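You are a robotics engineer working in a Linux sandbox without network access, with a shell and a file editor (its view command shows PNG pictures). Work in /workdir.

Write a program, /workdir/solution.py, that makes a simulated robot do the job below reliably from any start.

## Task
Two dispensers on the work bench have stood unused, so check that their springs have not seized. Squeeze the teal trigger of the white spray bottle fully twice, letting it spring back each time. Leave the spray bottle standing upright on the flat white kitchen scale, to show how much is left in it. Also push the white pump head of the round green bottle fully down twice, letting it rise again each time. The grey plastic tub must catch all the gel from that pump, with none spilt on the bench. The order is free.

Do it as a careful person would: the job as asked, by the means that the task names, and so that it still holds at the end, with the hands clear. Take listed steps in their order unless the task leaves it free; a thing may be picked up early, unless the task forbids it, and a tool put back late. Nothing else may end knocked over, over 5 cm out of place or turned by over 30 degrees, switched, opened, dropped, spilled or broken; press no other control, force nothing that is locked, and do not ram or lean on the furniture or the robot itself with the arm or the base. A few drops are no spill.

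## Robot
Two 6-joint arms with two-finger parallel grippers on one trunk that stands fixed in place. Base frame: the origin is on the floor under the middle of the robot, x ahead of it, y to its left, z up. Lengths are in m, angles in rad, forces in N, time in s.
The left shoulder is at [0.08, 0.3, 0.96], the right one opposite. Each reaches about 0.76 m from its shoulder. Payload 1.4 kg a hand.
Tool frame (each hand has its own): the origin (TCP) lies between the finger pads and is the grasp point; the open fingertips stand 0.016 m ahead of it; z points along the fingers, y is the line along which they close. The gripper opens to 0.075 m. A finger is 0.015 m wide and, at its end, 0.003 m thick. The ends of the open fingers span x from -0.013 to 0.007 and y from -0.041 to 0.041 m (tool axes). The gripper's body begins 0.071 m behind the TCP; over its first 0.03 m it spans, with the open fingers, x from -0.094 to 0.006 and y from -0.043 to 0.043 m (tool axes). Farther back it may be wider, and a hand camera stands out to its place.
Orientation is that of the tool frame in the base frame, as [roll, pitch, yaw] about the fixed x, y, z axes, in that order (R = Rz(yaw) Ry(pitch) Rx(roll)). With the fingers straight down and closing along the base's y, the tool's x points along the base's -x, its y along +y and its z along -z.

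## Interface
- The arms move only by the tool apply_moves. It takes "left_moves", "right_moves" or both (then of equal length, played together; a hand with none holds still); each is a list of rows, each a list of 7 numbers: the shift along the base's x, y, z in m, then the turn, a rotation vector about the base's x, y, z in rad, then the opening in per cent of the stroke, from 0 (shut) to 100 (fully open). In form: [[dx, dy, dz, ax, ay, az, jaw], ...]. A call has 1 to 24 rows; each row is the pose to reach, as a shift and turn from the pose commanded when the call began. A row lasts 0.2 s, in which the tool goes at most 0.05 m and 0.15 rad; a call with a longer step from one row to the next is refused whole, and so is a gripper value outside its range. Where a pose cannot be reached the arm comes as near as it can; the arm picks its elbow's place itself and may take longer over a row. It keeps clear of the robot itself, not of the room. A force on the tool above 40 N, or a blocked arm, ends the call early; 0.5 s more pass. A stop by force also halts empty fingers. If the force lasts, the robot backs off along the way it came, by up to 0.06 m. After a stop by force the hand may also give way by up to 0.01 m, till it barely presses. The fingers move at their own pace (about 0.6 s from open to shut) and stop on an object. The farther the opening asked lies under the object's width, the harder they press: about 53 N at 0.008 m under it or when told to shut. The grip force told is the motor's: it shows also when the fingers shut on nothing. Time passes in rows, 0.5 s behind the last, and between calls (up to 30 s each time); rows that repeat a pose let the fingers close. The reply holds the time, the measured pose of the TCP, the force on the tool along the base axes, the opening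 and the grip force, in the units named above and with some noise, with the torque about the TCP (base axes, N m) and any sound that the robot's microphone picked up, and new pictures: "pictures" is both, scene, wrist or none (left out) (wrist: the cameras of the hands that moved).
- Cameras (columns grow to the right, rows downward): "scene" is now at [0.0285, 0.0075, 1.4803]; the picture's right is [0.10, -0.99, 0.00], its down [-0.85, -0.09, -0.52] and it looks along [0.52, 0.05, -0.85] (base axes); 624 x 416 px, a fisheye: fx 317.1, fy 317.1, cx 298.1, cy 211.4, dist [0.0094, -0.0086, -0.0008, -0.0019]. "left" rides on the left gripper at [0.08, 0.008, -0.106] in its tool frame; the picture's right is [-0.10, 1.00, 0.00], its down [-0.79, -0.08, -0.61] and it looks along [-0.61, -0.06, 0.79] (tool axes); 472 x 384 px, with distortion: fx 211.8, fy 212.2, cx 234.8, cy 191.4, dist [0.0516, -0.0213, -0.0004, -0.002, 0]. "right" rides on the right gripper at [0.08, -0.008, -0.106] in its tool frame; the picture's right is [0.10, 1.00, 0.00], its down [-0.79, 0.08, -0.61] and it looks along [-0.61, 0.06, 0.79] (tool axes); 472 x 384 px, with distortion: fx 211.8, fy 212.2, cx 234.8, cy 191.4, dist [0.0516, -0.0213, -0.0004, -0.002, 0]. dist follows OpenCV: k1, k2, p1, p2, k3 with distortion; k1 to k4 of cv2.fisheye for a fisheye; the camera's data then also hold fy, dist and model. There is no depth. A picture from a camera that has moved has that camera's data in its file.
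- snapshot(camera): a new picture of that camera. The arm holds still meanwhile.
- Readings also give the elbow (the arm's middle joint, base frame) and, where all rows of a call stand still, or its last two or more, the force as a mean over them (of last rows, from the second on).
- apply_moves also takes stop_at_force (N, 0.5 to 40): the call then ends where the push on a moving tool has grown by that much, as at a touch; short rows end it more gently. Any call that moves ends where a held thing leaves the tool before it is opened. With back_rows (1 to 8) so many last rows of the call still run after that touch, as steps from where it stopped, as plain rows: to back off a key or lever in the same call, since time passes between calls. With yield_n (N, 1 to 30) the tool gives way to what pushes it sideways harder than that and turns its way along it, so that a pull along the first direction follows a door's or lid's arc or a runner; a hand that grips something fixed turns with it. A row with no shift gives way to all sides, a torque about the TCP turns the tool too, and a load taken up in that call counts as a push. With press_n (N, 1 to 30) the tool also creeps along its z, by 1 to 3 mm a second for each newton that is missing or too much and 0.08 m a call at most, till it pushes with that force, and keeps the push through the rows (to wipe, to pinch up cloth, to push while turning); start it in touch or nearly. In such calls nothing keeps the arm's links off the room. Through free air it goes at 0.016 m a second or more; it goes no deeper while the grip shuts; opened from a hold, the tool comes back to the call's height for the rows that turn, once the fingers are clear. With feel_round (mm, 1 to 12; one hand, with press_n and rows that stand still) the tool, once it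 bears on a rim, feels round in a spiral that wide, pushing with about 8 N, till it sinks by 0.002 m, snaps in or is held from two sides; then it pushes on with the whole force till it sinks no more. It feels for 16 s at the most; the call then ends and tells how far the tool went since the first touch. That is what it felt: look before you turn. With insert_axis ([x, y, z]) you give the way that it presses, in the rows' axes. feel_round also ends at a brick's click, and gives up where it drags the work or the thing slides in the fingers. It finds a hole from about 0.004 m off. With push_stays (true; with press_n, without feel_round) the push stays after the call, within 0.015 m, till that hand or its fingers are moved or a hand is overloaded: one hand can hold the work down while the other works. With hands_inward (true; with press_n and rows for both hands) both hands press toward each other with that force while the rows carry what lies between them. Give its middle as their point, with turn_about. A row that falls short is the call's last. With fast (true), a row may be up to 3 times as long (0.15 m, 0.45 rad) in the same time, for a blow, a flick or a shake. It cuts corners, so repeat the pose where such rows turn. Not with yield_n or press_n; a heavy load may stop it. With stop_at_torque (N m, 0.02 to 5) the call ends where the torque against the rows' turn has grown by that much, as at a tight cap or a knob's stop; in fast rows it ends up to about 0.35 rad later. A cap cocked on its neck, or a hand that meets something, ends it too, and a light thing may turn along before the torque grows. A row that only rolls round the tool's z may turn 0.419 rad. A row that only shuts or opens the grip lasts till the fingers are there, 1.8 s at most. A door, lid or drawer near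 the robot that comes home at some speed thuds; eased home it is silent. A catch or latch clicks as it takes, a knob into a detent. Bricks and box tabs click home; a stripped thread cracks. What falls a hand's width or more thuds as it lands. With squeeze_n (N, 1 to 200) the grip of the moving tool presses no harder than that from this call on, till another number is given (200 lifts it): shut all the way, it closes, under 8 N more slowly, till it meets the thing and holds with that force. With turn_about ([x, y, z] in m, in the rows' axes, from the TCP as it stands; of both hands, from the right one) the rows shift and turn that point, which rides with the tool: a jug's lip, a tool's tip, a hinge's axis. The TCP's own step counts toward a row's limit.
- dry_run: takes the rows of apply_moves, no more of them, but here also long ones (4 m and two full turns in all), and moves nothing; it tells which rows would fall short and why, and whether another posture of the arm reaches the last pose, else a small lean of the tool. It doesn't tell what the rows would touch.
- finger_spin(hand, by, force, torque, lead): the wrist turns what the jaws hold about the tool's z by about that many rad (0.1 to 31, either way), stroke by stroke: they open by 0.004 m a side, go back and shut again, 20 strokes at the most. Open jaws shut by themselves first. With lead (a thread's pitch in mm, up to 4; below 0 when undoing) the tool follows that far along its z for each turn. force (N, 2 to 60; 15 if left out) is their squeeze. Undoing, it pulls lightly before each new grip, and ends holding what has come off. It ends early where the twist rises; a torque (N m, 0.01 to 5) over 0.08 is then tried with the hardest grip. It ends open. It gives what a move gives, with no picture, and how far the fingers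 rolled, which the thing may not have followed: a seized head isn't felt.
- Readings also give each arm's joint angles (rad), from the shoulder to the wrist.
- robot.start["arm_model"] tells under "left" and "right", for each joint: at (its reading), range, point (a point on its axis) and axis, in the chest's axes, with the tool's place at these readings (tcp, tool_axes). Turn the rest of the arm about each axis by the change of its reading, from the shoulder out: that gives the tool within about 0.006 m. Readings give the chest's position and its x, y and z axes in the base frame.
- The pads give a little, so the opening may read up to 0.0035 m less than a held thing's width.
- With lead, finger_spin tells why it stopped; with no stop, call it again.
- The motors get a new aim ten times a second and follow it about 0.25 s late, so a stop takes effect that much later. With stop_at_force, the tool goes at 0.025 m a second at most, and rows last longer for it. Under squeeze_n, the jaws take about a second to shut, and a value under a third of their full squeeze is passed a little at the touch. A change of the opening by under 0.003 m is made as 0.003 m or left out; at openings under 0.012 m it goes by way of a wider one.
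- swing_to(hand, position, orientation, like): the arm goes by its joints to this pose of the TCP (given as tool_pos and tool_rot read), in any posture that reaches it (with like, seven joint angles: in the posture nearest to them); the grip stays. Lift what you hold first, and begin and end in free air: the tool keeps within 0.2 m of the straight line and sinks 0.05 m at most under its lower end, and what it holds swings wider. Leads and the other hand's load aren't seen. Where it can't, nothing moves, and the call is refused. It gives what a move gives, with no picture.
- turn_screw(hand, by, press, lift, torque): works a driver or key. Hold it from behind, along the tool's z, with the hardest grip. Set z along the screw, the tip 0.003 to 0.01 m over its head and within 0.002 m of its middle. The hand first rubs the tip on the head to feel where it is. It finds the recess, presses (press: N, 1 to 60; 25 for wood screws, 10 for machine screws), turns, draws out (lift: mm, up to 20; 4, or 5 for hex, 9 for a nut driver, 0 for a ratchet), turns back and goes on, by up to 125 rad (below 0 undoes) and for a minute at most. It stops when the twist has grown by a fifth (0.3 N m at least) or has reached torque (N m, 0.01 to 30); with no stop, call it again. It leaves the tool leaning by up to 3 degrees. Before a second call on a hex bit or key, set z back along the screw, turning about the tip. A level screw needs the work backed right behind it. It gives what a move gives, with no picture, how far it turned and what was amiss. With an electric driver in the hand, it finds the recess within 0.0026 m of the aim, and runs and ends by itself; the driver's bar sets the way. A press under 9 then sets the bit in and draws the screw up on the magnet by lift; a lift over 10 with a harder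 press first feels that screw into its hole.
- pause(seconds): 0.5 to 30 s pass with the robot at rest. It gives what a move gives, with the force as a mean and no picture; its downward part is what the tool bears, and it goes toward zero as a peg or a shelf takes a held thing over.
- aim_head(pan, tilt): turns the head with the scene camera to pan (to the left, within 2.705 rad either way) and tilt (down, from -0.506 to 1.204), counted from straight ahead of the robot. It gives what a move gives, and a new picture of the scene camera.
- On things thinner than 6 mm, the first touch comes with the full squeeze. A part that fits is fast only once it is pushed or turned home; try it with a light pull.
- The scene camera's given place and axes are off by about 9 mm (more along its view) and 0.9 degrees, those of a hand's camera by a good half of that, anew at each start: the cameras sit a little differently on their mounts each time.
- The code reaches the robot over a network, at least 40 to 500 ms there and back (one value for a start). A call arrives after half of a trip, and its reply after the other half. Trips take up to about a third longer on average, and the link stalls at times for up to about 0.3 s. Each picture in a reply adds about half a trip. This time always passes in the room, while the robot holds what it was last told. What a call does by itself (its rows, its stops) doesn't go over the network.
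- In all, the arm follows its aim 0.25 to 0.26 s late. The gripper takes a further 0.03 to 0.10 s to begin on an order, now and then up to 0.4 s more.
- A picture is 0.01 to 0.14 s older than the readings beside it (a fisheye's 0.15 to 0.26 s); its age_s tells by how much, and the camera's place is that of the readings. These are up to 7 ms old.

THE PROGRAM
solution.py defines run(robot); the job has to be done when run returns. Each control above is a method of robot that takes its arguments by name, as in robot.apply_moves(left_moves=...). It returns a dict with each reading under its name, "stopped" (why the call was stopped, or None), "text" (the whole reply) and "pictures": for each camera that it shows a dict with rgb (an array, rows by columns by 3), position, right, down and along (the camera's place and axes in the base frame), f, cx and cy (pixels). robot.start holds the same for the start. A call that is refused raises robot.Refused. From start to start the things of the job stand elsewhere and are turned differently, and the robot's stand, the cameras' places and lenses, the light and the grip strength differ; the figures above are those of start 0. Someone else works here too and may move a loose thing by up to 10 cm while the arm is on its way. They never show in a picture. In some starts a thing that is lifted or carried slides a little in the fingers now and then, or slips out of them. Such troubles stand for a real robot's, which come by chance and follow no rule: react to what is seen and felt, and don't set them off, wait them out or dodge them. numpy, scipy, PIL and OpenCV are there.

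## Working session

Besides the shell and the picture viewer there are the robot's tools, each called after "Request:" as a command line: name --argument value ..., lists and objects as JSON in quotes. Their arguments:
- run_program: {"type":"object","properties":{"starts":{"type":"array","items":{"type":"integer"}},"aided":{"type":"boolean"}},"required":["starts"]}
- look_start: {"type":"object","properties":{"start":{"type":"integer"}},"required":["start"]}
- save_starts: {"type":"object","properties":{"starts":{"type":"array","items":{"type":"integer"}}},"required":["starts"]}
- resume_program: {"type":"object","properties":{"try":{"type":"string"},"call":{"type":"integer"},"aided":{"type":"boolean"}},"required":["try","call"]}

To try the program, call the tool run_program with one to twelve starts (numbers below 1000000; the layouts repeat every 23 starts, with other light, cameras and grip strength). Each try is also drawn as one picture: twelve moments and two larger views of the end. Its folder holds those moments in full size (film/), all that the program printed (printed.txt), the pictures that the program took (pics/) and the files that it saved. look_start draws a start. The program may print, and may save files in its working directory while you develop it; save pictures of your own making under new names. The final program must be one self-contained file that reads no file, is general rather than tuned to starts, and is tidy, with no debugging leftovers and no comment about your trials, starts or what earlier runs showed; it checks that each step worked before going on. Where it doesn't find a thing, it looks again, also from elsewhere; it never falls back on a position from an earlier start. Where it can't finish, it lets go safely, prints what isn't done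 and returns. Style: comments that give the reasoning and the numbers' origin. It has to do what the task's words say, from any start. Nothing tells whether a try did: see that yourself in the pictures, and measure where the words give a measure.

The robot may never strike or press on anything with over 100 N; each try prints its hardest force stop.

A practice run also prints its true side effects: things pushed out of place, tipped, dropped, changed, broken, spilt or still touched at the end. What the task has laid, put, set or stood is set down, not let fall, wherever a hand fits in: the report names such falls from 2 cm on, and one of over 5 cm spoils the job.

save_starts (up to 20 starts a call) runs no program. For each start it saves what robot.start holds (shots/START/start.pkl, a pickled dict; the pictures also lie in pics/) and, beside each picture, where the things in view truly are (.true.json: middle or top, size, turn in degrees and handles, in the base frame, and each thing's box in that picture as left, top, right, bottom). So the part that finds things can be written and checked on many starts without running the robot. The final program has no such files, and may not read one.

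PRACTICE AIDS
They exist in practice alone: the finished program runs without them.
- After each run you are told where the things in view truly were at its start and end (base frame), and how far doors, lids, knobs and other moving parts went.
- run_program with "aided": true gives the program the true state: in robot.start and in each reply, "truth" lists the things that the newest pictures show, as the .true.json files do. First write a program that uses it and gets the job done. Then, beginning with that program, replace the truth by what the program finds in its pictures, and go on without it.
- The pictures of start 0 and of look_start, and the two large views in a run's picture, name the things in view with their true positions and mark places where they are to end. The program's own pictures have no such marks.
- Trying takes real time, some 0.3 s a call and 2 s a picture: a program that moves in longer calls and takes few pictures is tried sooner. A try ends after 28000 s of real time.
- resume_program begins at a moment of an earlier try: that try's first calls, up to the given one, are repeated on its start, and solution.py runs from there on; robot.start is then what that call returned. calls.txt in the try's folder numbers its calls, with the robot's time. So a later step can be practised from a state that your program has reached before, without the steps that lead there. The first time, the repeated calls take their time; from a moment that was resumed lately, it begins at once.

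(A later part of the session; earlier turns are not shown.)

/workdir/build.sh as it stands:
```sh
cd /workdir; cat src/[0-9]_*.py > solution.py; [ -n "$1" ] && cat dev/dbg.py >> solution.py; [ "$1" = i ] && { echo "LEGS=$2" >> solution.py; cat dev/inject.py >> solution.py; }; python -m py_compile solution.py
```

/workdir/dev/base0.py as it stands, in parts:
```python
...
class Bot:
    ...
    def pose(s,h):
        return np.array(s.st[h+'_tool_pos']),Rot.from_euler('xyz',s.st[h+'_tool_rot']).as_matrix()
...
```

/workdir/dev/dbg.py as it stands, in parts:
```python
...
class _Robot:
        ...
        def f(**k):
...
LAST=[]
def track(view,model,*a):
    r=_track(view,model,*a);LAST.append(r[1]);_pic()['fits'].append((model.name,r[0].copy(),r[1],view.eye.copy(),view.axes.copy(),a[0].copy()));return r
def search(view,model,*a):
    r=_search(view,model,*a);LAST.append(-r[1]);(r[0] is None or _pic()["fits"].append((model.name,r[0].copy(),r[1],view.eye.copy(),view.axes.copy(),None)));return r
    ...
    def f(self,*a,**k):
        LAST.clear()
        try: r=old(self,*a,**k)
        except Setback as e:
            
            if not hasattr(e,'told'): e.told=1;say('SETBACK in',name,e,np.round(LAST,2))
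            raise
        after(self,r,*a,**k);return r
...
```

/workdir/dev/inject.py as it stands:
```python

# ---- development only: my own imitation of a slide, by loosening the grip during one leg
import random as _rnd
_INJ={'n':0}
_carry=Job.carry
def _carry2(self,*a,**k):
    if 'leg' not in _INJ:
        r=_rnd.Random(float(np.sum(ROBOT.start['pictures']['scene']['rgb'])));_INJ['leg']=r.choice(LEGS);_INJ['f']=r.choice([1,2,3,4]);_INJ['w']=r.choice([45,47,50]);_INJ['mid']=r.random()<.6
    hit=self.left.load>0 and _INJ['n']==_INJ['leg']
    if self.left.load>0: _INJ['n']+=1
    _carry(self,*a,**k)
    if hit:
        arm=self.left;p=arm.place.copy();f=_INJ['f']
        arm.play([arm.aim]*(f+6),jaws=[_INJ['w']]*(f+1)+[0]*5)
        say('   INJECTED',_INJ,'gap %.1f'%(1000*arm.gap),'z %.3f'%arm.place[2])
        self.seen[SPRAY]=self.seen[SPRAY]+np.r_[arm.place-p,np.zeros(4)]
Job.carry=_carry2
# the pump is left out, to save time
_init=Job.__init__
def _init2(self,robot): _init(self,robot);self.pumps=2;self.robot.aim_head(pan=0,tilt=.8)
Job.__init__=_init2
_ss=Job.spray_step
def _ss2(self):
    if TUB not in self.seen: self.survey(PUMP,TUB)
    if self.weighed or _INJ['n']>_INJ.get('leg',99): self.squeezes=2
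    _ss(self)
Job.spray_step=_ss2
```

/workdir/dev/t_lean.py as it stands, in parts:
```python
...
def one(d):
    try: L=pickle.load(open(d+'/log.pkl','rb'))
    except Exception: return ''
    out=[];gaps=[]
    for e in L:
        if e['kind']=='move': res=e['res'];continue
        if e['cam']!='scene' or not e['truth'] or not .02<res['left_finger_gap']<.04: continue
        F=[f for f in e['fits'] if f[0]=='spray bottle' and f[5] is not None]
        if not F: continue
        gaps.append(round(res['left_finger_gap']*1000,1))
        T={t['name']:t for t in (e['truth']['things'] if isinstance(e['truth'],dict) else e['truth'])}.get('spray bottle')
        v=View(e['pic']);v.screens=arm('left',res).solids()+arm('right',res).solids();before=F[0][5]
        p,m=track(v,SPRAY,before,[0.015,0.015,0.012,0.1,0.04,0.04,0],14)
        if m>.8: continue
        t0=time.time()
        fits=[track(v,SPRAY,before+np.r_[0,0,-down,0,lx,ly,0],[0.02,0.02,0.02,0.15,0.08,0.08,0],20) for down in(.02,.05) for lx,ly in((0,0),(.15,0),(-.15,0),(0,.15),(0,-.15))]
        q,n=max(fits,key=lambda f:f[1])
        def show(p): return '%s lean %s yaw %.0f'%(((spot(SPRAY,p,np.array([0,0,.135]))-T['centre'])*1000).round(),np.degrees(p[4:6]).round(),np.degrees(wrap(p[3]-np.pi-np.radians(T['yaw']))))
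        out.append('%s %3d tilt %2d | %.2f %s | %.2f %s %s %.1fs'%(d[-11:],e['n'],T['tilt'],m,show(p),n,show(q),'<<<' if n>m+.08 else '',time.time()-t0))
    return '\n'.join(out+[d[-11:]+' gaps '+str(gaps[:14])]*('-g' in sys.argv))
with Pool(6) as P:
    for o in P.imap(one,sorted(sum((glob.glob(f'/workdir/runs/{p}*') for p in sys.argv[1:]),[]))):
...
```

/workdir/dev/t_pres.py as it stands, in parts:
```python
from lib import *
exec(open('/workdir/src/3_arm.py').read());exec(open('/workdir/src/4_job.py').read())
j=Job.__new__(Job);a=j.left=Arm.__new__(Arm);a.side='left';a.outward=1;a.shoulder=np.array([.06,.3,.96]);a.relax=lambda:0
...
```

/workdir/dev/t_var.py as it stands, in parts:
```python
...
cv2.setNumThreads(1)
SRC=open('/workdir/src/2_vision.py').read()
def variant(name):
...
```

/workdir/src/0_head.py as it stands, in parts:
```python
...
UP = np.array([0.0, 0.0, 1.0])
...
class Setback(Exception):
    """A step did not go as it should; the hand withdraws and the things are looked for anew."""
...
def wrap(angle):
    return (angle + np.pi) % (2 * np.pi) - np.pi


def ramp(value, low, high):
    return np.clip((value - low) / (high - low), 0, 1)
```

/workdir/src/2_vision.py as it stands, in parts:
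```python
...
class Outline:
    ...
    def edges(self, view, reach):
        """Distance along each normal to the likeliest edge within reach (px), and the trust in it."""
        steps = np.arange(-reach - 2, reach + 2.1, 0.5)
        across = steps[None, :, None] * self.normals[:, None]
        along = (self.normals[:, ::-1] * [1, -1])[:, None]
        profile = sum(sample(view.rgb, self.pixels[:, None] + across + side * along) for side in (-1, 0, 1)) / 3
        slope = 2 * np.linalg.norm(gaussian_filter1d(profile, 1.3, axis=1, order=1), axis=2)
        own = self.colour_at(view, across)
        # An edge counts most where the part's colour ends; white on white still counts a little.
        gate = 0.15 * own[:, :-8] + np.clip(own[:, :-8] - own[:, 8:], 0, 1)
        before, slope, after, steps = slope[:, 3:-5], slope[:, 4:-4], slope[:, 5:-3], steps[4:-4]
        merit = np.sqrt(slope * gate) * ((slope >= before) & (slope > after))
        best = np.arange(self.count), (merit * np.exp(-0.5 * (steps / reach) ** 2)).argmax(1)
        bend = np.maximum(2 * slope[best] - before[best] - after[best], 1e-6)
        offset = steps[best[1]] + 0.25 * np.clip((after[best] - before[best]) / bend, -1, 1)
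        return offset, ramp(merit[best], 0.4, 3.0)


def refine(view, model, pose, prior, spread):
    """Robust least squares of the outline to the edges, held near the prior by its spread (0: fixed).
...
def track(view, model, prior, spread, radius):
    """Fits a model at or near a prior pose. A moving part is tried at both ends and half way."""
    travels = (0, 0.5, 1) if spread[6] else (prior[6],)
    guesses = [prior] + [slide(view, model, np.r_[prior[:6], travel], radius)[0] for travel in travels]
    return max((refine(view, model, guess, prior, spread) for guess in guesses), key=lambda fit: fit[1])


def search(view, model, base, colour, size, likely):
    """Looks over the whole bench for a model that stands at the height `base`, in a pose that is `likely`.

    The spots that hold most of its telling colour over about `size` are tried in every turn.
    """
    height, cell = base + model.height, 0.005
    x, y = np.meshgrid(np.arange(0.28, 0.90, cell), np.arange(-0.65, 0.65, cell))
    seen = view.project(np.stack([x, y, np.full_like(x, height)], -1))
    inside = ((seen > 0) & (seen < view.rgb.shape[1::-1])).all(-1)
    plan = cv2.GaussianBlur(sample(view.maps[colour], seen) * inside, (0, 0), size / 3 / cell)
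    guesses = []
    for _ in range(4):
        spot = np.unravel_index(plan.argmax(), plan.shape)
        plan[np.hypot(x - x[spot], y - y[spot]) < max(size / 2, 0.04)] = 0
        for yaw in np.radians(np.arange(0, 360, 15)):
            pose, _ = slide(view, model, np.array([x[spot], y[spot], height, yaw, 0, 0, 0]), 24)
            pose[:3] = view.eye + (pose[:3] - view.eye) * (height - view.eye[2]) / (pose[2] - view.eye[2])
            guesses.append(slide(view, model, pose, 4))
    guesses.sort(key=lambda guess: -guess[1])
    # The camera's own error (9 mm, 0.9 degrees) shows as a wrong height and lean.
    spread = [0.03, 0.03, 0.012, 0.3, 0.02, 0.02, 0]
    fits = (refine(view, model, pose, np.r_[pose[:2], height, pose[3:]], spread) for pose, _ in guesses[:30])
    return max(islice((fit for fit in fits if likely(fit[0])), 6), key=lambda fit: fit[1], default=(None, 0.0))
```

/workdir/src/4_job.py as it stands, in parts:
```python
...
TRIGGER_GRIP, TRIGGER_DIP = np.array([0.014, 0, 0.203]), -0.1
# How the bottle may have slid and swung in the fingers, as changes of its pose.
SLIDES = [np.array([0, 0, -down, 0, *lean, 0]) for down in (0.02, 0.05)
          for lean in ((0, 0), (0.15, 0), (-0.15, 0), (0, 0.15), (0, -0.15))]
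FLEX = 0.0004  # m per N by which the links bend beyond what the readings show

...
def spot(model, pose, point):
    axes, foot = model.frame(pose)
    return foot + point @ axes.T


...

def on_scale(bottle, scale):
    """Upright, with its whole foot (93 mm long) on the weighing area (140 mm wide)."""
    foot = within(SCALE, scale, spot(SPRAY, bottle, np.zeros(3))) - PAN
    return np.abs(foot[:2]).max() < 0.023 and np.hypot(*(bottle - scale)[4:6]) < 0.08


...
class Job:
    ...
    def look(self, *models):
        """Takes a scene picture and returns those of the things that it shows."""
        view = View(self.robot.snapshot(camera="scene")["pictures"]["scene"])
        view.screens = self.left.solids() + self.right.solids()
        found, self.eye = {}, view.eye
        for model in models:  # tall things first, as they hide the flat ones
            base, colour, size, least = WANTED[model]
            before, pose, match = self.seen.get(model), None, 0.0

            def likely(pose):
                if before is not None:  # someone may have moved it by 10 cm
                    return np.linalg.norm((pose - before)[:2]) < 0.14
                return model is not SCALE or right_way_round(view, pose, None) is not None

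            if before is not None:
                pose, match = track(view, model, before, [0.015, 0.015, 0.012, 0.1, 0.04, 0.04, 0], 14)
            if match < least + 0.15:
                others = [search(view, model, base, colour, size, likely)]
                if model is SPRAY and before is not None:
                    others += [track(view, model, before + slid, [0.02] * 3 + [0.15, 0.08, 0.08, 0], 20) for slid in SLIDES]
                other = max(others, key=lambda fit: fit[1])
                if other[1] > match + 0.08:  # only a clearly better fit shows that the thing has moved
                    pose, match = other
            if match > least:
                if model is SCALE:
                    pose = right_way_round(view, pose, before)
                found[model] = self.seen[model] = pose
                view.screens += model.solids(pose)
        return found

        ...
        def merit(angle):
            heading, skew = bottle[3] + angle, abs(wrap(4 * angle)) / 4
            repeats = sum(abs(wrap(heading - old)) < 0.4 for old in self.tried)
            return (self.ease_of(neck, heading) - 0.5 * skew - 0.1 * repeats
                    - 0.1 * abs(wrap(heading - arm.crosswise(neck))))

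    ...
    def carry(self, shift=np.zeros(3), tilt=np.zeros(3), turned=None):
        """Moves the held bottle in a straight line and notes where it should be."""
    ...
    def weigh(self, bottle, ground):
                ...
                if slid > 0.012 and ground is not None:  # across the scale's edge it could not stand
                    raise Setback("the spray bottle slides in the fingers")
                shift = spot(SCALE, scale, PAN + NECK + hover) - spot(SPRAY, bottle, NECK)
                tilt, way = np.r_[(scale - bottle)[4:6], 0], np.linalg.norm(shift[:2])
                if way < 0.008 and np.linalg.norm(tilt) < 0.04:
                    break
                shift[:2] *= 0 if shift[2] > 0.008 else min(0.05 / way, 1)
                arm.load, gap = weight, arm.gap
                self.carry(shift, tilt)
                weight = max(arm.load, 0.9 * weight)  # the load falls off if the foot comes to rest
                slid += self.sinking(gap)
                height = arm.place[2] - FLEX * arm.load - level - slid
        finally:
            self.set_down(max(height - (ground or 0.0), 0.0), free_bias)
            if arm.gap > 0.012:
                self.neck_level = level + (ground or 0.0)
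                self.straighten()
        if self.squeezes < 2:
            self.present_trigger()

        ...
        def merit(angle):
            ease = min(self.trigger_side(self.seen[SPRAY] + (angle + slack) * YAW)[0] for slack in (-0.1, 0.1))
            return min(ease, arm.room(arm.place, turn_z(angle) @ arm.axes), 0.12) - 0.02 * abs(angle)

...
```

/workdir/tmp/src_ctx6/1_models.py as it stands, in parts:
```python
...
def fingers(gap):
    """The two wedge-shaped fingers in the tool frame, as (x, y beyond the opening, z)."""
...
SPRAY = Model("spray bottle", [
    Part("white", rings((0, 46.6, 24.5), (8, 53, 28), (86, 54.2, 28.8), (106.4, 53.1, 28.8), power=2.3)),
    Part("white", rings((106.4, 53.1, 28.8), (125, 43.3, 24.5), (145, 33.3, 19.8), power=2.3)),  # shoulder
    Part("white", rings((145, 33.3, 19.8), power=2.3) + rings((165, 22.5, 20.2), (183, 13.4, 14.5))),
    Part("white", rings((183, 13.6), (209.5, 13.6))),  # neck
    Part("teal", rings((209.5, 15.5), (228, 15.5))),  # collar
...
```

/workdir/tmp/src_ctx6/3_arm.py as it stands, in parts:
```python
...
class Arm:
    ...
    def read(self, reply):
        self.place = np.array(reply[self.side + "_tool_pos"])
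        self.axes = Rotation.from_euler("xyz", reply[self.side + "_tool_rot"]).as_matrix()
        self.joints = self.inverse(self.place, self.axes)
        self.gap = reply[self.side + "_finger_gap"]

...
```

View /workdir/m.png

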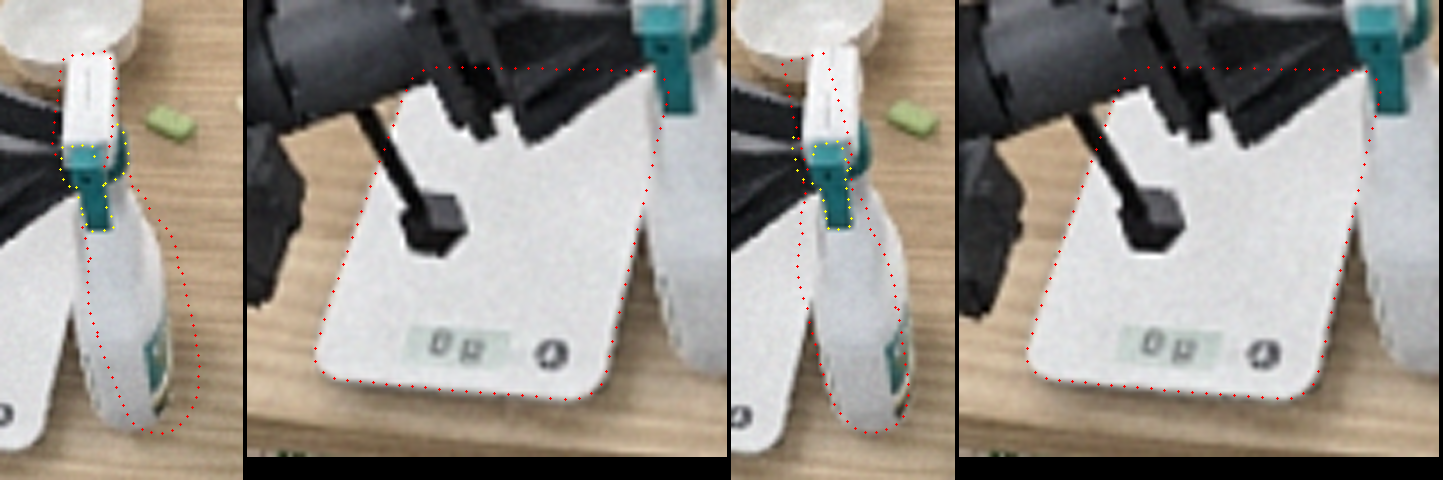

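```bash
cd /workdir/dev && python - <<'E'
s=open('t_lean.py').read()
a=s.index("        t0=time.time()");b=s.index("    return '\\n'.join")
s=s[:a]+'''        def show(p): return '%s l%s y%.0f'%(((spot(SPRAY,p,np.array([0,0,.135]))-T['centre'])*1000).round(),np.degrees(p[4:6]).round(),np.degrees(wrap(p[3]-np.pi-np.radians(T['yaw']))))
        W=[0.02,0.02,0.02,0.15,0.08,0.08,0];best=lambda F:max(F,key=lambda f:f[1])
        sr=search(v,SPRAY,.86,'teal',.04,lambda q:np.linalg.norm((q-before)[:2])<.14)
        old=best([sr]+[track(v,SPRAY,before+s,W,20) for s in SLIDES])
        t0=time.time()
        A=best([sr,track(v,SPRAY,before-np.r_[0,0,.03,0,0,0,0],W,24)])
        for _ in range(2):
            A=best([A]+[track(v,SPRAY,A[0]+sg*st,W,14) for st in np.eye(7)[3:6]*[[.25],[.12],[.12]] for sg in(-1,1)])
        t1=time.time()
        B=best([sr]+[track(v,SPRAY,before+np.r_[0,0,-.03,y,*l,0],W,24) for y in(-.3,0,.3) for l in((0,0),(.13,0),(-.13,0),(0,.13),(0,-.13))])
        t2=time.time()
        if max(old[1],A[1],B[1])>m+.08 or m<.65: out.append('%s %3d t%2d %.2f |old %.2f %s |A %.2f %s |B %.2f %s %.0f %.0f'%(d[-11:],e['n'],T['tilt'],m,old[1],show(old[0]),A[1],show(A[0]),B[1],show(B[0]),t1-t0,t2-t1))
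'''+s[b:]
open('t_lean2.py','w').write(s)
E
python t_lean2.py 025 026 028 03 | sed 's/\. / /g;s/\.\]/]/g;s/  */ /g'
```

```text
026_start70 68 t 0 0.25 |old 0.96 [-7 10 -1] l[0 0] y-1 |A 0.96 [-7 10 -0] l[0 0] y-2 |B 0.96 [-7 10 -1] l[0 0] y-1 4 5
028_start57 77 t 1 0.63 |old 0.65 [ 6 16 15] l[ 1 -3] y1 |A 0.68 [-0 13 13] l[ 0 -0] y-1 |B 0.65 [ 2 15 9] l[-0 0] y1 4 4
030_start15 94 t 1 0.69 |old 0.76 [ 3 -12 -16] l[-2 1] y-4 |A 0.77 [ 2 -12 -16] l[-1 1] y-4 |B 0.75 [ 5 -11 -18] l[-2 1] y-3 4 4
030_start17 84 t 3 0.74 |old 0.78 [-8 -1 11] l[ 3 -1] y0 |A 0.80 [-8 -1 10] l[ 3 -1] y1 |B 0.82 [-4 1 4] l[ 2 -1] y2 4 5
031_start39 66 t 4 0.16 |old 0.82 [-14 8 19] l[ 2 -4] y-0 |A 0.84 [-15 7 20] l[ 2 -4] y-6 |B 0.83 [-18 6 23] l[ 2 -5] y-10 4 4
032_start86 78 t 9 0.38 |old 0.86 [ 20 10 -20] l[ 8 -2] y1 |A 0.86 [ 15 7 -12] l[ 8 -3] y1 |B 0.85 [ 14 8 -12] l[ 8 -3] y1 4 5
032_start86 82 t 9 0.44 |old 0.79 [13 7 -9] l[ 8 -4] y1 |A 0.81 [13 7 -9] l[ 8 -4] y0 |B 0.80 [ 15 8 -12] l[ 7 -4] y0 4 5
032_start86 86 t11 0.45 |old 0.83 [ 18 10 -17] l[ 9 -5] y1 |A 0.85 [ 14 8 -11] l[ 9 -6] y2 |B 0.80 [ 14 8 -13] l[ 9 -5] y0 4 4
032_start86 90 t12 0.41 |old 0.78 [ 8 5 -10] l[ 9 -4] y1 |A 0.82 [ 11 7 -11] l[10 -5] y0 |B 0.79 [ 11 7 -12] l[ 9 -5] y1 4 4
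032_start86 94 t12 0.39 |old 0.81 [ 12 8 -11] l[10 -5] y1 |A 0.84 [ 13 9 -13] l[10 -5] y1 |B 0.81 [ 13 8 -13] l[10 -5] y0 4 4
033_start86 56 t 4 0.76 |old 0.84 [ 21 15 -17] l[-0 3] y0 |A 0.85 [ 17 12 -14] l[-0 3] y1 |B 0.84 [ 17 12 -13] l[-0 3] y-0 4 4
34_start109 91 t 0 0.74 |old 0.81 [-16 4 -13] l[0 1] y0 |A 0.84 [-21 1 -8] l[1 1] y-0 |B 0.81 [-16 4 -13] l[0 1] y0 3 3
034_start36 38 t 4 0.17 |old 0.97 [ 7 -2 6] l[ 0 -5] y-1 |A 0.97 [ 9 -2 5] l[ 0 -5] y-1 |B 0.97 [ 7 -2 6] l[ 0 -5] y-0 4 4
034_start63 50 t 5 0.49 |old 0.57 [ 0 -3 -0] l[0 0] y-1 |A 0.80 [-4 4 6] l[6 0] y-0 |B 0.81 [-4 4 1] l[5 2] y-1 4 5
034_start63 53 t 5 0.54 |old 0.58 [ 10 18 -17] l[4 1] y13 |A 0.87 [ 1 5 -2] l[6 1] y-1 |B 0.80 [ 13 10 -18] l[5 2] y-1 2 3
034_start82 41 t 3 0.17 |old 0.96 [ 0 -1 9] l[ 0 -4] y-1 |A 0.98 [ 3 -1 5] l[ 0 -4] y1 |B 0.98 [-3 -2 12] l[ 0 -4] y-0 4 5
034_start86 47 t 6 0.70 |old 0.85 [ 7 5 -2] l[ 7 -0] y1 |A 0.85 [10 7 -6] l[ 7 -0] y2 |B 0.86 [10 6 -6] l[7 0] y0 4 4
034_start86 92 t 1 0.71 |old 0.76 [ 21 13 -18] l[-0 0] y0 |A 0.80 [ 16 10 -14] l[ 0 -0] y0 |B 0.78 [ 22 15 -18] l[ 0 -0] y1 1 1
```

```bash
cd /workdir && python - <<'E'
def rep(f,a,b):
    s=open(f).read();assert s.count(a)==1,(f,a,s.count(a));open(f,'w').write(s.replace(a,b))
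J='src/4_job.py';V='src/2_vision.py'
rep(J,'''# How the bottle may have slid and swung in the fingers, as changes of its pose.
SLIDES = [np.array([0, 0, -down, 0, *lean, 0]) for down in (0.02, 0.05)
          for lean in ((0, 0), (0.15, 0), (-0.15, 0), (0, 0.15), (0, -0.15))]
''','')
rep(J,'''                others = [search(view, model, base, colour, size, likely)]
                if model is SPRAY and before is not None:
                    others += [track(view, model, before + slid, [0.02] * 3 + [0.15, 0.08, 0.08, 0], 20) for slid in SLIDES]
                other = max(others, key=lambda fit: fit[1])
''','''                other = search(view, model, base, colour, size, likely)
                if model is SPRAY and before is not None:
                    other = slid_or(other, view, before)
''')
rep(J,'''def on_scale(bottle''','''def slid_or(fit, view, before):
    """The best of a given fit of the spray bottle and of those where it has slid and swung in the fingers."""
    loose = [0.02, 0.02, 0.02, 0.15, 0.08, 0.08, 0]
    fit = best([fit, track(view, SPRAY, before - np.r_[0.03 * UP, np.zeros(4)], loose, 24)])
    steps = np.diag([0, 0, 0, 0.25, 0.12, 0.12, 0])[3:6]  # in yaw and lean, twice what a fit pulls in
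    for _ in range(2):
        fit = best([fit] + [track(view, SPRAY, fit[0] + step, loose, 14) for step in (*steps, *-steps)])
    return fit


def on_scale(bottle''')
rep(V,'''def track(view''','''def best(fits):
    """The (pose, match) with the highest match."""
    return max(fits, key=lambda fit: fit[1], default=(None, -1.0))


def track(view''')
rep(V,"return max((refine(view, model, guess, prior, spread) for guess in guesses), key=lambda fit: fit[1])","return best(refine(view, model, guess, prior, spread) for guess in guesses)")
rep(V,"return max(islice((fit for fit in fits if likely(fit[0])), 6), key=lambda fit: fit[1], default=(None, 0.0))","return best(islice((fit for fit in fits if likely(fit[0])), 6))")
rep(V,'''        best = np.arange(self.count), (merit * np.exp(-0.5 * (steps / reach) ** 2)).argmax(1)
        bend = np.maximum(2 * slope[best] - before[best] - after[best], 1e-6)
        offset = steps[best[1]] + 0.25 * np.clip((after[best] - before[best]) / bend, -1, 1)
        return offset, ramp(merit[best], 0.4, 3.0)''','''        peak = np.arange(self.count), (merit * np.exp(-0.5 * (steps / reach) ** 2)).argmax(1)
        bend = np.maximum(2 * slope[peak] - before[peak] - after[peak], 1e-6)
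        offset = steps[peak[1]] + 0.25 * np.clip((after[peak] - before[peak]) / bend, -1, 1)
        return offset, ramp(merit[peak], 0.4, 3.0)''')
rep(J,'''                self.carry(shift, tilt)
''','''                self.carry(shift, tilt)
                if arm.gap < 0.012:
                    raise Setback("the spray bottle has slipped out of the fingers")
''')
E
grep -n "best" dev/dbg.py dev/inject.py; sed -i "s/r.choice(\[1,2,3,4\])/r.choice([1,1,2])/" dev/inject.py; sh build.sh i "[0,1,2,3,4]"; sed -n '/def look(self, \*models)/,/def ranged/p' src/4_job.py
```

```text
    def look(self, *models):
        """Takes a scene picture and returns those of the things that it shows."""
        view = View(self.robot.snapshot(camera="scene")["pictures"]["scene"])
        view.screens = self.left.solids() + self.right.solids()
        found, self.eye = {}, view.eye
        for model in models:  # tall things first, as they hide the flat ones
            base, colour, size, least = WANTED[model]
            before, pose, match = self.seen.get(model), None, 0.0

            def likely(pose):
                if before is not None:  # someone may have moved it by 10 cm
                    return np.linalg.norm((pose - before)[:2]) < 0.14
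                return model is not SCALE or right_way_round(view, pose, None) is not None

            if before is not None:
                pose, match = track(view, model, before, [0.015, 0.015, 0.012, 0.1, 0.04, 0.04, 0], 14)
            if match < least + 0.15:
                other = search(view, model, base, colour, size, likely)
                if model is SPRAY and before is not None:
                    other = slid_or(other, view, before)
                if other[1] > match + 0.08:  # only a clearly better fit shows that the thing has moved
                    pose, match = other
            if match > least:
                if model is SCALE:
                    pose = right_way_round(view, pose, before)
                found[model] = self.seen[model] = pose
                view.screens += model.solids(pose)
        return found

    def survey(self, *models):
        """Finds the things, if need be with the hands moved aside, the head turned, and anywhere on the bench."""
        found = {}
        for pan, tilt, aside in ((0, 0.8, None), (0, 0.8, 0.48), (0.4, 0.8, None), (-0.4, 0.8, None), (0, 1.05, None)):
            for arm in (self.left, self.right) if aside else ():
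                self.park(arm, aside)
            self.robot.aim_head(pan=pan, tilt=tilt)
            found.update(self.look(*models))
            if len(found) == len(models):
                return [found[model] for model in models]
            for model in set(models) - set(found) if aside else ():
                self.seen.pop(model, None)
        raise Setback("cannot find the " + " and the ".join(model.name for model in models if model not in found))

    def ranged(self, model, other, height):
```

Request:
run_program --starts '[63,78,79,80,81,84,92,93,94,95]' --aided true

```text
start 63: the program ran to its end; ended at 156 s after 103 calls; force stops 0; side effects: none; picture: runs/035_start63/film.png
truly, at the start (base frame, m): spray bottle trigger middle [0.385, 0.101, 1.085], turned to -0.0 degrees (shut 0.0, open 20.0); spray bottle middle [0.418, 0.118, 0.995], turned 28.0 degrees; kitchen scale pan top [0.498, 0.31, 0.878], turned -90.0 degrees; stain gel pump middle [0.542, -0.1, 1.038], slid to -0.0 (shut 0.0, open 0.013); kitchen scale tare button middle [0.394, 0.255, 0.879], slid to -0.0 (shut 0.0, open 0.002); drip tub middle [0.52, -0.15, 0.91], turned 90.0 degrees; kitchen scale middle [0.48, 0.31, 0.869], turned -90.0 degrees; stain gel pump bottle middle [0.52, -0.1, 0.934], turned 90.0 degrees; docket pad middle [0.67, -0.37, 0.864], turned -90.0 degrees; sponge middle [0.65, 0.37, 0.876]; rubber stamp middle [0.67, -0.51, 0.899], turned -90.0 degrees; knitted wool mat middle [0.828, -0.178, 0.863], its own corners [[0.919, -0.275, 0.863], [0.911, -0.078, 0.863], [0.742, -0.083, 0.863], [0.75, -0.28, 0.863]], 100% lying open; bobble remover middle [0.79, -0.02, 0.914], turned -90.0 degrees; soap end middle [0.71, 0.11,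 0.863], turned 110.0 degrees
truly, at the end (base frame, m): spray bottle trigger middle [0.465, 0.291, 1.103], turned to -0.0 degrees (shut 0.0, open 20.0); spray bottle middle [0.496, 0.311, 1.013], turned 32.0 degrees; stain gel pump middle [0.542, -0.1, 1.038], slid to -0.0 (shut 0.0, open 0.013); kitchen scale middle [0.48, 0.31, 0.869], turned -90.0 degrees; drip tub middle [0.52, -0.15, 0.91], turned 90.0 degrees; stain gel pump bottle middle [0.52, -0.1, 0.934], turned 90.0 degrees; sponge middle [0.65, 0.37, 0.876]; docket pad middle [0.67, -0.37, 0.864], turned -90.0 degrees; rubber stamp middle [0.67, -0.51, 0.899], turned -90.0 degrees; soap end middle [0.68, 0.18, 0.867], turned 60.0 degrees
truly, parts that move: spray bottle trigger turns from 0 (shut) to 20 (open) degrees: -0 at the start, -0 to -0 on the way, -0 at the end; stain gel pump slides from 0 (shut) to 13 (open) mm: -0 at the start, -0 to -0 on the way, -0 at the end; kitchen scale tare button slides from 0 (shut) to 2 (open) mm: -0 at the start, -0 to -0 on the way, -0 at the end; bobble remover switch turns from 0 (shut) to 50 (open) degrees: -0 at the start, -0 to -0 on the way, -0 at the end
setback: the spray bottle slides in the fingers
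setback: the spray bottle slides in the fingers
done

start 78: the program ran to its end; ended at 198 s after 98 calls; force stops 0; side effects: none; picture: runs/035_start78/film.png
truly, at the start (base frame, m): spray bottle trigger middle [0.649, 0.017, 1.085], turned to -0.0 degrees (shut 0.0, open 20.0); spray bottle middle [0.622, 0.042, 0.995], turned 137.0 degrees; kitchen scale pan top [0.598, 0.21, 0.878], turned -90.0 degrees; stain gel pump middle [0.642, -0.2, 1.038], slid to -0.0 (shut 0.0, open 0.013); kitchen scale middle [0.58, 0.21, 0.869], turned -90.0 degrees; drip tub middle [0.62, -0.25, 0.91], turned 90.0 degrees; stain gel pump bottle middle [0.62, -0.2, 0.934], turned 90.0 degrees; sponge middle [0.75, 0.27, 0.876]; face cloth middle [0.58, 0.629, 0.863], its own corners [[0.671, 0.522, 0.863], [0.688, 0.718, 0.863], [0.492, 0.733, 0.863], [0.472, 0.54, 0.864]], 100% lying open
truly, at the end (base frame, m): spray bottle trigger middle [0.614, 0.175, 1.103], turned to -0.0 degrees (shut 0.0, open 20.0); spray bottle middle [0.599, 0.209, 1.013], turned 114.0 degrees; kitchen scale pan top [0.598, 0.211, 0.878], turned -90.0 degrees; stain gel pump middle [0.642, -0.2, 1.038], slid to -0.0 (shut 0.0, open 0.013); stain gel pump bottle middle [0.62, -0.2, 0.934], turned 90.0 degrees; drip tub middle [0.62, -0.25, 0.91], turned 90.0 degrees; kitchen scale middle [0.58, 0.211, 0.869], turned -90.0 degrees
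truly, parts that move: spray bottle trigger turns from 0 (shut) to 20 (open) degrees: -0 at the start, -0 to -0 on the way, -0 at the end; stain gel pump slides from 0 (shut) to 13 (open) mm: -0 at the start, -0 to -0 on the way, -0 at the end; kitchen scale tare button slides from 0 (shut) to 2 (open) mm: -0 at the start, -0 to -0 on the way, -0 at the end; bobble remover switch turns from 0 (shut) to 50 (open) degrees: -0 at the start, -0 to -0 on the way, -0 at the end
setback: the spray bottle slides in the fingers
done

start 79: the program ran to its end; ended at 108 s after 88 calls; force stops 0; side effects: none; picture: runs/035_start79/film.png
truly, at the start (base frame, m): spray bottle trigger middle [0.416, 0.002, 1.085], turned to -0.0 degrees (shut 0.0, open 20.0); spray bottle middle [0.445, 0.024, 0.995], turned 38.0 degrees; kitchen scale pan top [0.498, 0.21, 0.878], turned -90.0 degrees; stain gel pump middle [0.542, -0.2, 1.038], slid to -0.0 (shut 0.0, open 0.013); kitchen scale tare button middle [0.394, 0.155, 0.879], slid to -0.0 (shut 0.0, open 0.002); kitchen scale middle [0.48, 0.21, 0.869], turned -90.0 degrees; sponge middle [0.65, 0.27, 0.876]; drip tub middle [0.52, -0.25, 0.91], turned 90.0 degrees; stain gel pump bottle middle [0.52, -0.2, 0.934], turned 90.0 degrees; face cloth middle [0.48, 0.629, 0.863], its own corners [[0.571, 0.522, 0.863], [0.588, 0.718, 0.863], [0.392, 0.733, 0.863], [0.372, 0.54, 0.864]], 100% lying open
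truly, at the end (base frame, m): spray bottle trigger middle [0.462, 0.2, 1.103], turned to -0.0 degrees (shut 0.0, open 20.0); spray bottle middle [0.497, 0.211, 1.013], turned 17.0 degrees; stain gel pump middle [0.542, -0.2, 1.038], slid to -0.0 (shut 0.0, open 0.013); stain gel pump bottle middle [0.52, -0.2, 0.934], turned 90.0 degrees; kitchen scale middle [0.48, 0.21, 0.869], turned -90.0 degrees; drip tub middle [0.52, -0.25, 0.91], turned 90.0 degrees; sponge middle [0.65, 0.27, 0.876]; face cloth middle [0.48, 0.629, 0.863], its own corners [[0.571, 0.522, 0.863], [0.588, 0.718, 0.863], [0.392, 0.733, 0.863], [0.372, 0.54, 0.864]], 100% lying open; docket pad middle [0.67, -0.47, 0.864], turned -90.0 degrees
truly, parts that move: spray bottle trigger turns from 0 (shut) to 20 (open) degrees: -0 at the start, -0 to -0 on the way, -0 at the end; stain gel pump slides from 0 (shut) to 13 (open) mm: -0 at the start, -0 to -0 on the way, -0 at the end; kitchen scale tare button slides from 0 (shut) to 2 (open) mm: -0 at the start, -0 to -0 on the way, -0 at the end; bobble remover switch turns from 0 (shut) to 50 (open) degrees: -0 at the start, -0 to -0 on the way, -0 at the end
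setback: the spray bottle slides in the fingers
done

start 80: the program ran to its end; ended at 151 s after 98 calls; force stops 0; side effects: none; picture: runs/035_start80/film.png
truly, at the start (base frame, m): spray bottle trigger middle [0.485, 0.066, 1.085], turned to -0.0 degrees (shut 0.0, open 20.0); spray bottle middle [0.483, 0.103, 0.995], turned 92.0 degrees; kitchen scale pan top [0.598, 0.26, 0.878], turned -90.0 degrees; stain gel pump middle [0.642, -0.15, 1.038], slid to -0.0 (shut 0.0, open 0.013); kitchen scale middle [0.58, 0.26, 0.869], turned -90.0 degrees; drip tub middle [0.62, -0.2, 0.91], turned 90.0 degrees; stain gel pump bottle middle [0.62, -0.15, 0.934], turned 90.0 degrees; sponge middle [0.75, 0.32, 0.876]; face cloth middle [0.58, 0.679, 0.863], its own corners [[0.671, 0.572, 0.863], [0.688, 0.768, 0.863], [0.492, 0.783, 0.863], [0.472, 0.59, 0.864]], 100% lying open
truly, at the end (base frame, m): spray bottle trigger middle [0.562, 0.241, 1.103], turned to -0.0 degrees (shut 0.0, open 20.0); spray bottle middle [0.596, 0.256, 1.013], turned 26.0 degrees; stain gel pump middle [0.642, -0.15, 1.038], slid to -0.0 (shut 0.0, open 0.013); kitchen scale middle [0.58, 0.26, 0.869], turned -90.0 degrees; stain gel pump bottle middle [0.62, -0.15, 0.934], turned 90.0 degrees; drip tub middle [0.62, -0.2, 0.91], turned 90.0 degrees
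truly, parts that move: spray bottle trigger turns from 0 (shut) to 20 (open) degrees: -0 at the start, -0 to -0 on the way, -0 at the end; stain gel pump slides from 0 (shut) to 13 (open) mm: -0 at the start, -0 to -0 on the way, -0 at the end; kitchen scale tare button slides from 0 (shut) to 2 (open) mm: -0 at the start, -0 to -0 on the way, -0 at the end; bobble remover switch turns from 0 (shut) to 50 (open) degrees: -0 at the start, -0 to -0 on the way, -0 at the end
setback: the spray bottle slides in the fingers
done

start 81: the program ran to its end; ended at 181 s after 114 calls; force stops 0; side effects: none; picture: runs/035_start81/film.png
truly, at the start (base frame, m): spray bottle trigger middle [0.447, 0.091, 1.085], turned to -0.0 degrees (shut 0.0, open 20.0); spray bottle middle [0.474, 0.067, 0.995], turned -42.0 degrees; kitchen scale pan top [0.548, 0.26, 0.878], turned -90.0 degrees; stain gel pump middle [0.592, -0.15, 1.038], slid to -0.0 (shut 0.0, open 0.013); kitchen scale tare button middle [0.444, 0.205, 0.879], slid to -0.0 (shut 0.0, open 0.002); kitchen scale middle [0.53, 0.26, 0.869], turned -90.0 degrees; drip tub middle [0.57, -0.2, 0.91], turned 90.0 degrees; stain gel pump bottle middle [0.57, -0.15, 0.934], turned 90.0 degrees; sponge middle [0.7, 0.32, 0.876]; face cloth middle [0.53, 0.679, 0.863], its own corners [[0.621, 0.572, 0.863], [0.638, 0.768, 0.863], [0.442, 0.783, 0.863], [0.422, 0.59, 0.864]], 100% lying open; docket pad middle [0.72, -0.42, 0.864], turned -90.0 degrees; enamel bowl middle [0.82, 0.23, 0.888], turned 90.0 degrees; soap end middle [0.76, 0.06, 0.863], turned 110.0 degrees; dosing cup middle [0.82, 0.4, 0.898], turned -90.0 degrees
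truly, at the end (base frame, m): spray bottle trigger middle [0.533, 0.297, 1.103], turned to -0.0 degrees (shut 0.0, open 20.0); spray bottle middle [0.55, 0.265, 1.013], turned -62.0 degrees; kitchen scale pan top [0.548, 0.26, 0.878], turned -90.0 degrees; stain gel pump middle [0.592, -0.15, 1.038], slid to -0.0 (shut 0.0, open 0.013); kitchen scale middle [0.53, 0.26, 0.869], turned -90.0 degrees; stain gel pump bottle middle [0.57, -0.15, 0.934], turned 90.0 degrees; drip tub middle [0.57, -0.2, 0.91], turned 90.0 degrees; sponge middle [0.7, 0.32, 0.876]; docket pad middle [0.72, -0.42, 0.864], turned -90.0 degrees
truly, parts that move: spray bottle trigger turns from 0 (shut) to 20 (open) degrees: -0 at the start, -0 to -0 on the way, -0 at the end; stain gel pump slides from 0 (shut) to 13 (open) mm: -0 at the start, -0 to -0 on the way, -0 at the end; kitchen scale tare button slides from 0 (shut) to 2 (open) mm: -0 at the start, -0 to -0 on the way, -0 at the end; bobble remover switch turns from 0 (shut) to 50 (open) degrees: -0 at the start, -0 to -0 on the way, -0 at the end
setback: the spray bottle slides in the fingers
done

start 84: the program ran to its end; ended at 374 s after 176 calls; force stops 0; side effects: spray tipped; spray was dropped, not set down; spray bottle was let fall 5 cm into its place; picture: runs/035_start84/film.png
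truly, at the start (base frame, m): spray bottle trigger middle [0.407, 0.157, 1.085], turned to -0.0 degrees (shut 0.0, open 20.0); spray bottle middle [0.444, 0.156, 0.995], turned -2.0 degrees; stain gel pump middle [0.592, -0.1, 1.038], slid to -0.0 (shut 0.0, open 0.013); kitchen scale tare button middle [0.444, 0.255, 0.879], slid to -0.0 (shut 0.0, open 0.002); kitchen scale middle [0.53, 0.31, 0.869], turned -90.0 degrees; drip tub middle [0.57, -0.15, 0.91], turned 90.0 degrees; sponge middle [0.7, 0.37, 0.876]; stain gel pump bottle middle [0.57, -0.1, 0.934], turned 90.0 degrees; soap end middle [0.73, 0.18, 0.867], turned 60.0 degrees; enamel bowl middle [0.82, 0.28, 0.888], turned 90.0 degrees; docket pad middle [0.72, -0.37, 0.864], turned -90.0 degrees; dosing cup middle [0.82, 0.45, 0.898], turned -90.0 degrees
truly, at the end (base frame, m): spray bottle trigger middle [0.576, 0.012, 1.018], turned to -0.0 degrees (shut 0.0, open 20.0); spray bottle middle [0.542, 0.077, 0.954], turned -94.0 degrees; kitchen scale pan top [0.548, 0.31, 0.878], turned -90.0 degrees; stain gel pump middle [0.593, -0.106, 1.038], slid to -0.0 (shut 0.0, open 0.013); kitchen scale middle [0.53, 0.31, 0.869], turned -90.0 degrees; face cloth middle [0.53, 0.729, 0.863], its own corners [[0.621, 0.622, 0.863], [0.638, 0.818, 0.863], [0.442, 0.833, 0.863], [0.422, 0.64, 0.864]], 100% lying open; sponge middle [0.7, 0.37, 0.876]; rubber stamp middle [0.72, -0.51, 0.899], turned -90.0 degrees
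truly, parts that move: spray bottle trigger turns from 0 (shut) to 20 (open) degrees: -0 at the start, -0 to -0 on the way, -0 at the end; stain gel pump slides from 0 (shut) to 13 (open) mm: -0 at the start, -0 to -0 on the way, -0 at the end; kitchen scale tare button slides from 0 (shut) to 2 (open) mm: -0 at the start, -0 to -0 on the way, -0 at the end; bobble remover switch turns from 0 (shut) to 50 (open) degrees: -0 at the start, -0 to -0 on the way, -0 at the end
setback: the spray bottle has slipped out of the fingers
setback: cannot find the spray bottle
setback: cannot find the spray bottle
setback: cannot find the spray bottle
setback: cannot find the spray bottle
setback: cannot find the spray bottle
setback: cannot find the spray bottle
setback: cannot find the spray bottle
setback: cannot find the spray bottle
setback: cannot find the spray bottle
setback: cannot find the spray bottle
setback: cannot find the spray bottle
not done: the spray bottle was not seen on the scale

start 92: the program ran to its end; ended at 411 s after 186 calls; force stops 0; side effects: spray tipped; spray was dropped, not set down; spray bottle was let fall 7 cm into its place; picture: runs/035_start92/film.png
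truly, at the start (base frame, m): spray bottle trigger middle [0.504, 0.043, 1.085], turned to -0.0 degrees (shut 0.0, open 20.0); spray bottle middle [0.532, 0.066, 0.995], turned 39.0 degrees; kitchen scale pan top [0.548, 0.26, 0.878], turned -90.0 degrees; stain gel pump middle [0.592, -0.15, 1.038], slid to -0.0 (shut 0.0, open 0.013); kitchen scale tare button middle [0.444, 0.205, 0.879], slid to -0.0 (shut 0.0, open 0.002); kitchen scale middle [0.53, 0.26, 0.869], turned -90.0 degrees; drip tub middle [0.57, -0.2, 0.91], turned 90.0 degrees; sponge middle [0.7, 0.32, 0.876]; stain gel pump bottle middle [0.57, -0.15, 0.934], turned 90.0 degrees; soap end middle [0.73, 0.13, 0.867], turned 60.0 degrees; face cloth middle [0.53, 0.679, 0.863], its own corners [[0.621, 0.572, 0.863], [0.638, 0.768, 0.863], [0.442, 0.783, 0.863], [0.422, 0.59, 0.864]], 100% lying open; enamel bowl middle [0.82, 0.23, 0.888], turned 90.0 degrees; docket pad middle [0.72, -0.42, 0.864], turned -90.0 degrees; dosing cup middle [0.82, 0.4, 0.898], turned -90.0 degrees; soap end middle [0.76, 0.06, 0.863], turned 110.0 degrees
truly, at the end (base frame, m): spray bottle trigger middle [0.524, -0.052, 0.98], turned to -0.0 degrees (shut 0.0, open 20.0); spray bottle middle [0.557, 0.032, 0.942], turned 3.0 degrees; kitchen scale pan top [0.548, 0.26, 0.878], turned -90.0 degrees; stain gel pump middle [0.592, -0.153, 1.038], slid to -0.0 (shut 0.0, open 0.013); face cloth middle [0.53, 0.679, 0.863], its own corners [[0.621, 0.572, 0.863], [0.638, 0.768, 0.863], [0.442, 0.783, 0.863], [0.422, 0.59, 0.864]], 100% lying open; kitchen scale middle [0.53, 0.26, 0.869], turned -90.0 degrees; drip tub middle [0.571, -0.207, 0.91], turned 90.0 degrees; stain gel pump bottle middle [0.57,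 -0.153, 0.934], turned 90.0 degrees; rubber stamp middle [0.72, -0.56, 0.899], turned -90.0 degrees; docket pad middle [0.721, -0.428, 0.864], turned -89.0 degrees
truly, parts that move: spray bottle trigger turns from 0 (shut) to 20 (open) degrees: -0 at the start, -0 to -0 on the way, -0 at the end; stain gel pump slides from 0 (shut) to 13 (open) mm: -0 at the start, -0 to -0 on the way, -0 at the end; kitchen scale tare button slides from 0 (shut) to 2 (open) mm: -0 at the start, -0 to -0 on the way, -0 at the end; bobble remover switch turns from 0 (shut) to 50 (open) degrees: -0 at the start, -0 to -0 on the way, -0 at the end
setback: the spray bottle has slipped out of the fingers
setback: cannot find the spray bottle
setback: cannot find the spray bottle
setback: cannot find the spray bottle
setback: cannot find the spray bottle
setback: cannot find the spray bottle
setback: cannot find the spray bottle
setback: cannot find the spray bottle
setback: cannot find the spray bottle
setback: cannot find the spray bottle
setback: cannot find the spray bottle
setback: cannot find the spray bottle
not done: the spray bottle was not seen on the scale

start 93: the program ran to its end; ended at 119 s after 83 calls; force stops 0; side effects: none; picture: runs/035_start93/film.png
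truly, at the start (base frame, m): spray bottle middle [0.511, 0.033, 0.995], turned 171.0 degrees; kitchen scale pan top [0.598, 0.26, 0.878], turned -90.0 degrees; stain gel pump middle [0.642, -0.15, 1.038], slid to -0.0 (shut 0.0, open 0.013); kitchen scale tare button middle [0.494, 0.205, 0.879], slid to -0.0 (shut 0.0, open 0.002); kitchen scale middle [0.58, 0.26, 0.869], turned -90.0 degrees; drip tub middle [0.62, -0.2, 0.91], turned 90.0 degrees; stain gel pump bottle middle [0.62, -0.15, 0.934], turned 90.0 degrees; sponge middle [0.75, 0.32, 0.876]; soap end middle [0.78, 0.13, 0.867], turned 60.0 degrees; face cloth middle [0.58, 0.679, 0.863], its own corners [[0.671, 0.572, 0.863], [0.688, 0.768, 0.863], [0.492, 0.783, 0.863], [0.472, 0.59, 0.864]], 100% lying open
truly, at the end (base frame, m): spray bottle trigger middle [0.616, 0.228, 1.103], turned to -0.0 degrees (shut 0.0, open 20.0); spray bottle middle [0.6, 0.26, 1.013], turned 117.0 degrees; kitchen scale pan top [0.598, 0.26, 0.878], turned -90.0 degrees; stain gel pump middle [0.642, -0.15, 1.038], slid to -0.0 (shut 0.0, open 0.013); kitchen scale middle [0.58, 0.26, 0.869], turned -90.0 degrees; drip tub middle [0.62, -0.2, 0.91], turned 90.0 degrees; stain gel pump bottle middle [0.62, -0.15, 0.934], turned 90.0 degrees
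truly, parts that move: stain gel pump slides from 0 (shut) to 13 (open) mm: -0 at the start, -0 to -0 on the way, -0 at the end; kitchen scale tare button slides from 0 (shut) to 2 (open) mm: -0 at the start, -0 to -0 on the way, -0 at the end; spray bottle trigger turns from 0 (shut) to 20 (open) degrees: -0 at the start, -0 to -0 on the way, -0 at the end; bobble remover switch turns from 0 (shut) to 50 (open) degrees: -0 at the start, -0 to -0 on the way, -0 at the end
setback: the spray bottle has slipped out of the fingers
done

start 94: the program ran to its end; ended at 107 s after 83 calls; force stops 0; side effects: none; picture: runs/035_start94/film.png
truly, at the start (base frame, m): spray bottle trigger middle [0.6, 0.067, 1.085], turned to -0.0 degrees (shut 0.0, open 20.0); spray bottle middle [0.582, 0.099, 0.995], turned 119.0 degrees; kitchen scale pan top [0.498, 0.26, 0.878], turned -90.0 degrees; stain gel pump middle [0.542, -0.15, 1.038], slid to -0.0 (shut 0.0, open 0.013); drip tub middle [0.52, -0.2, 0.91], turned 90.0 degrees; kitchen scale middle [0.48, 0.26, 0.869], turned -90.0 degrees; stain gel pump bottle middle [0.52, -0.15, 0.934], turned 90.0 degrees; sponge middle [0.65, 0.32, 0.876]; rubber stamp middle [0.67, -0.56, 0.899], turned -90.0 degrees; soap end middle [0.68, 0.13, 0.867], turned 60.0 degrees; face cloth middle [0.48, 0.679, 0.863], its own corners [[0.571, 0.572, 0.863], [0.588, 0.768, 0.863], [0.392, 0.783, 0.863], [0.372, 0.59, 0.864]], 100% lying open; knitted wool mat middle [0.828, -0.228, 0.863], its own corners [[0.919, -0.325, 0.863], [0.911, -0.128, 0.863], [0.742, -0.133, 0.863], [0.75, -0.33, 0.863]], 100% lying open; button blank dish middle [0.81, -0.44, 0.867], turned -90.0 degrees
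truly, at the end (base frame, m): spray bottle trigger middle [0.514, 0.225, 1.103], turned to -0.0 degrees (shut 0.0, open 20.0); spray bottle middle [0.496, 0.257, 1.013], turned 119.0 degrees; kitchen scale pan top [0.498, 0.26, 0.878], turned -90.0 degrees; stain gel pump middle [0.542, -0.15, 1.038], slid to -0.0 (shut 0.0, open 0.013); kitchen scale middle [0.48, 0.26, 0.869], turned -90.0 degrees; stain gel pump bottle middle [0.52, -0.15, 0.934], turned 90.0 degrees; drip tub middle [0.52, -0.2, 0.91], turned 90.0 degrees; sponge middle [0.65, 0.32, 0.876]; docket pad middle [0.67, -0.42, 0.864], turned -90.0 degrees; face cloth middle [0.48, 0.679, 0.863], its own corners [[0.571, 0.572, 0.863], [0.588, 0.768, 0.863], [0.392, 0.783, 0.863], [0.372, 0.59, 0.864]], 100% lying open
truly, parts that move: spray bottle trigger turns from 0 (shut) to 20 (open) degrees: -0 at the start, -0 to -0 on the way, -0 at the end; stain gel pump slides from 0 (shut) to 13 (open) mm: -0 at the start, -0 to -0 on the way, -0 at the end; kitchen scale tare button slides from 0 (shut) to 2 (open) mm: -0 at the start, -0 to -0 on the way, -0 at the end; bobble remover switch turns from 0 (shut) to 50 (open) degrees: -0 at the start, -0 to -0 on the way, -0 at the end; soap mill pusher lid turns from 0 (shut) to 100 (open) degrees: -0 at the start, -0 to -0 on the way, -0 at the end
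setback: the spray bottle slides in the fingers
done

start 95: the program ran to its end; ended at 142 s after 94 calls; force stops 0; side effects: none; picture: runs/035_start95/film.png
truly, at the start (base frame, m): spray bottle trigger middle [0.506, 0.109, 1.085], turned to -0.0 degrees (shut 0.0, open 20.0); spray bottle middle [0.47, 0.119, 0.995], turned 163.0 degrees; kitchen scale pan top [0.548, 0.26, 0.878], turned -90.0 degrees; stain gel pump middle [0.592, -0.15, 1.038], slid to -0.0 (shut 0.0, open 0.013); kitchen scale tare button middle [0.444, 0.205, 0.879], slid to -0.0 (shut 0.0, open 0.002); kitchen scale middle [0.53, 0.26, 0.869], turned -90.0 degrees; drip tub middle [0.57, -0.2, 0.91], turned 90.0 degrees; sponge middle [0.7, 0.32, 0.876]; stain gel pump bottle middle [0.57, -0.15, 0.934], turned 90.0 degrees; soap end middle [0.73, 0.13, 0.867], turned 60.0 degrees; face cloth middle [0.53, 0.679, 0.863], its own corners [[0.621, 0.572, 0.863], [0.638, 0.768, 0.863], [0.442, 0.783, 0.863], [0.422, 0.59, 0.864]], 100% lying open; enamel bowl middle [0.82, 0.23, 0.888], turned 90.0 degrees; docket pad middle [0.72, -0.42, 0.864], turned -90.0 degrees; dosing cup middle [0.82, 0.4, 0.898], turned -90.0 degrees; soap end middle [0.76, 0.06, 0.863], turned 110.0 degrees
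truly, at the end (base frame, m): spray bottle trigger middle [0.57, 0.227, 1.103], turned to -0.0 degrees (shut 0.0, open 20.0); spray bottle middle [0.55, 0.258, 1.013], turned 122.0 degrees; kitchen scale pan top [0.548, 0.26, 0.878], turned -90.0 degrees; stain gel pump middle [0.592, -0.15, 1.038], slid to -0.0 (shut 0.0, open 0.013); kitchen scale middle [0.53, 0.26, 0.869], turned -90.0 degrees; drip tub middle [0.57, -0.2, 0.91], turned 90.0 degrees; sponge middle [0.7, 0.32, 0.876]; rubber stamp middle [0.72, -0.56, 0.899], turned -90.0 degrees; stain gel pump bottle middle [0.57, -0.15, 0.934], turned 90.0 degrees
truly, parts that move: spray bottle trigger turns from 0 (shut) to 20 (open) degrees: -0 at the start, -0 to -0 on the way, -0 at the end; stain gel pump slides from 0 (shut) to 13 (open) mm: -0 at the start, -0 to -0 on the way, -0 at the end; kitchen scale tare button slides from 0 (shut) to 2 (open) mm: -0 at the start, -0 to -0 on the way, -0 at the end; bobble remover switch turns from 0 (shut) to 50 (open) degrees: -0 at the start, -0 to -0 on the way, -0 at the end
setback: the spray bottle slides in the fingers
done
```

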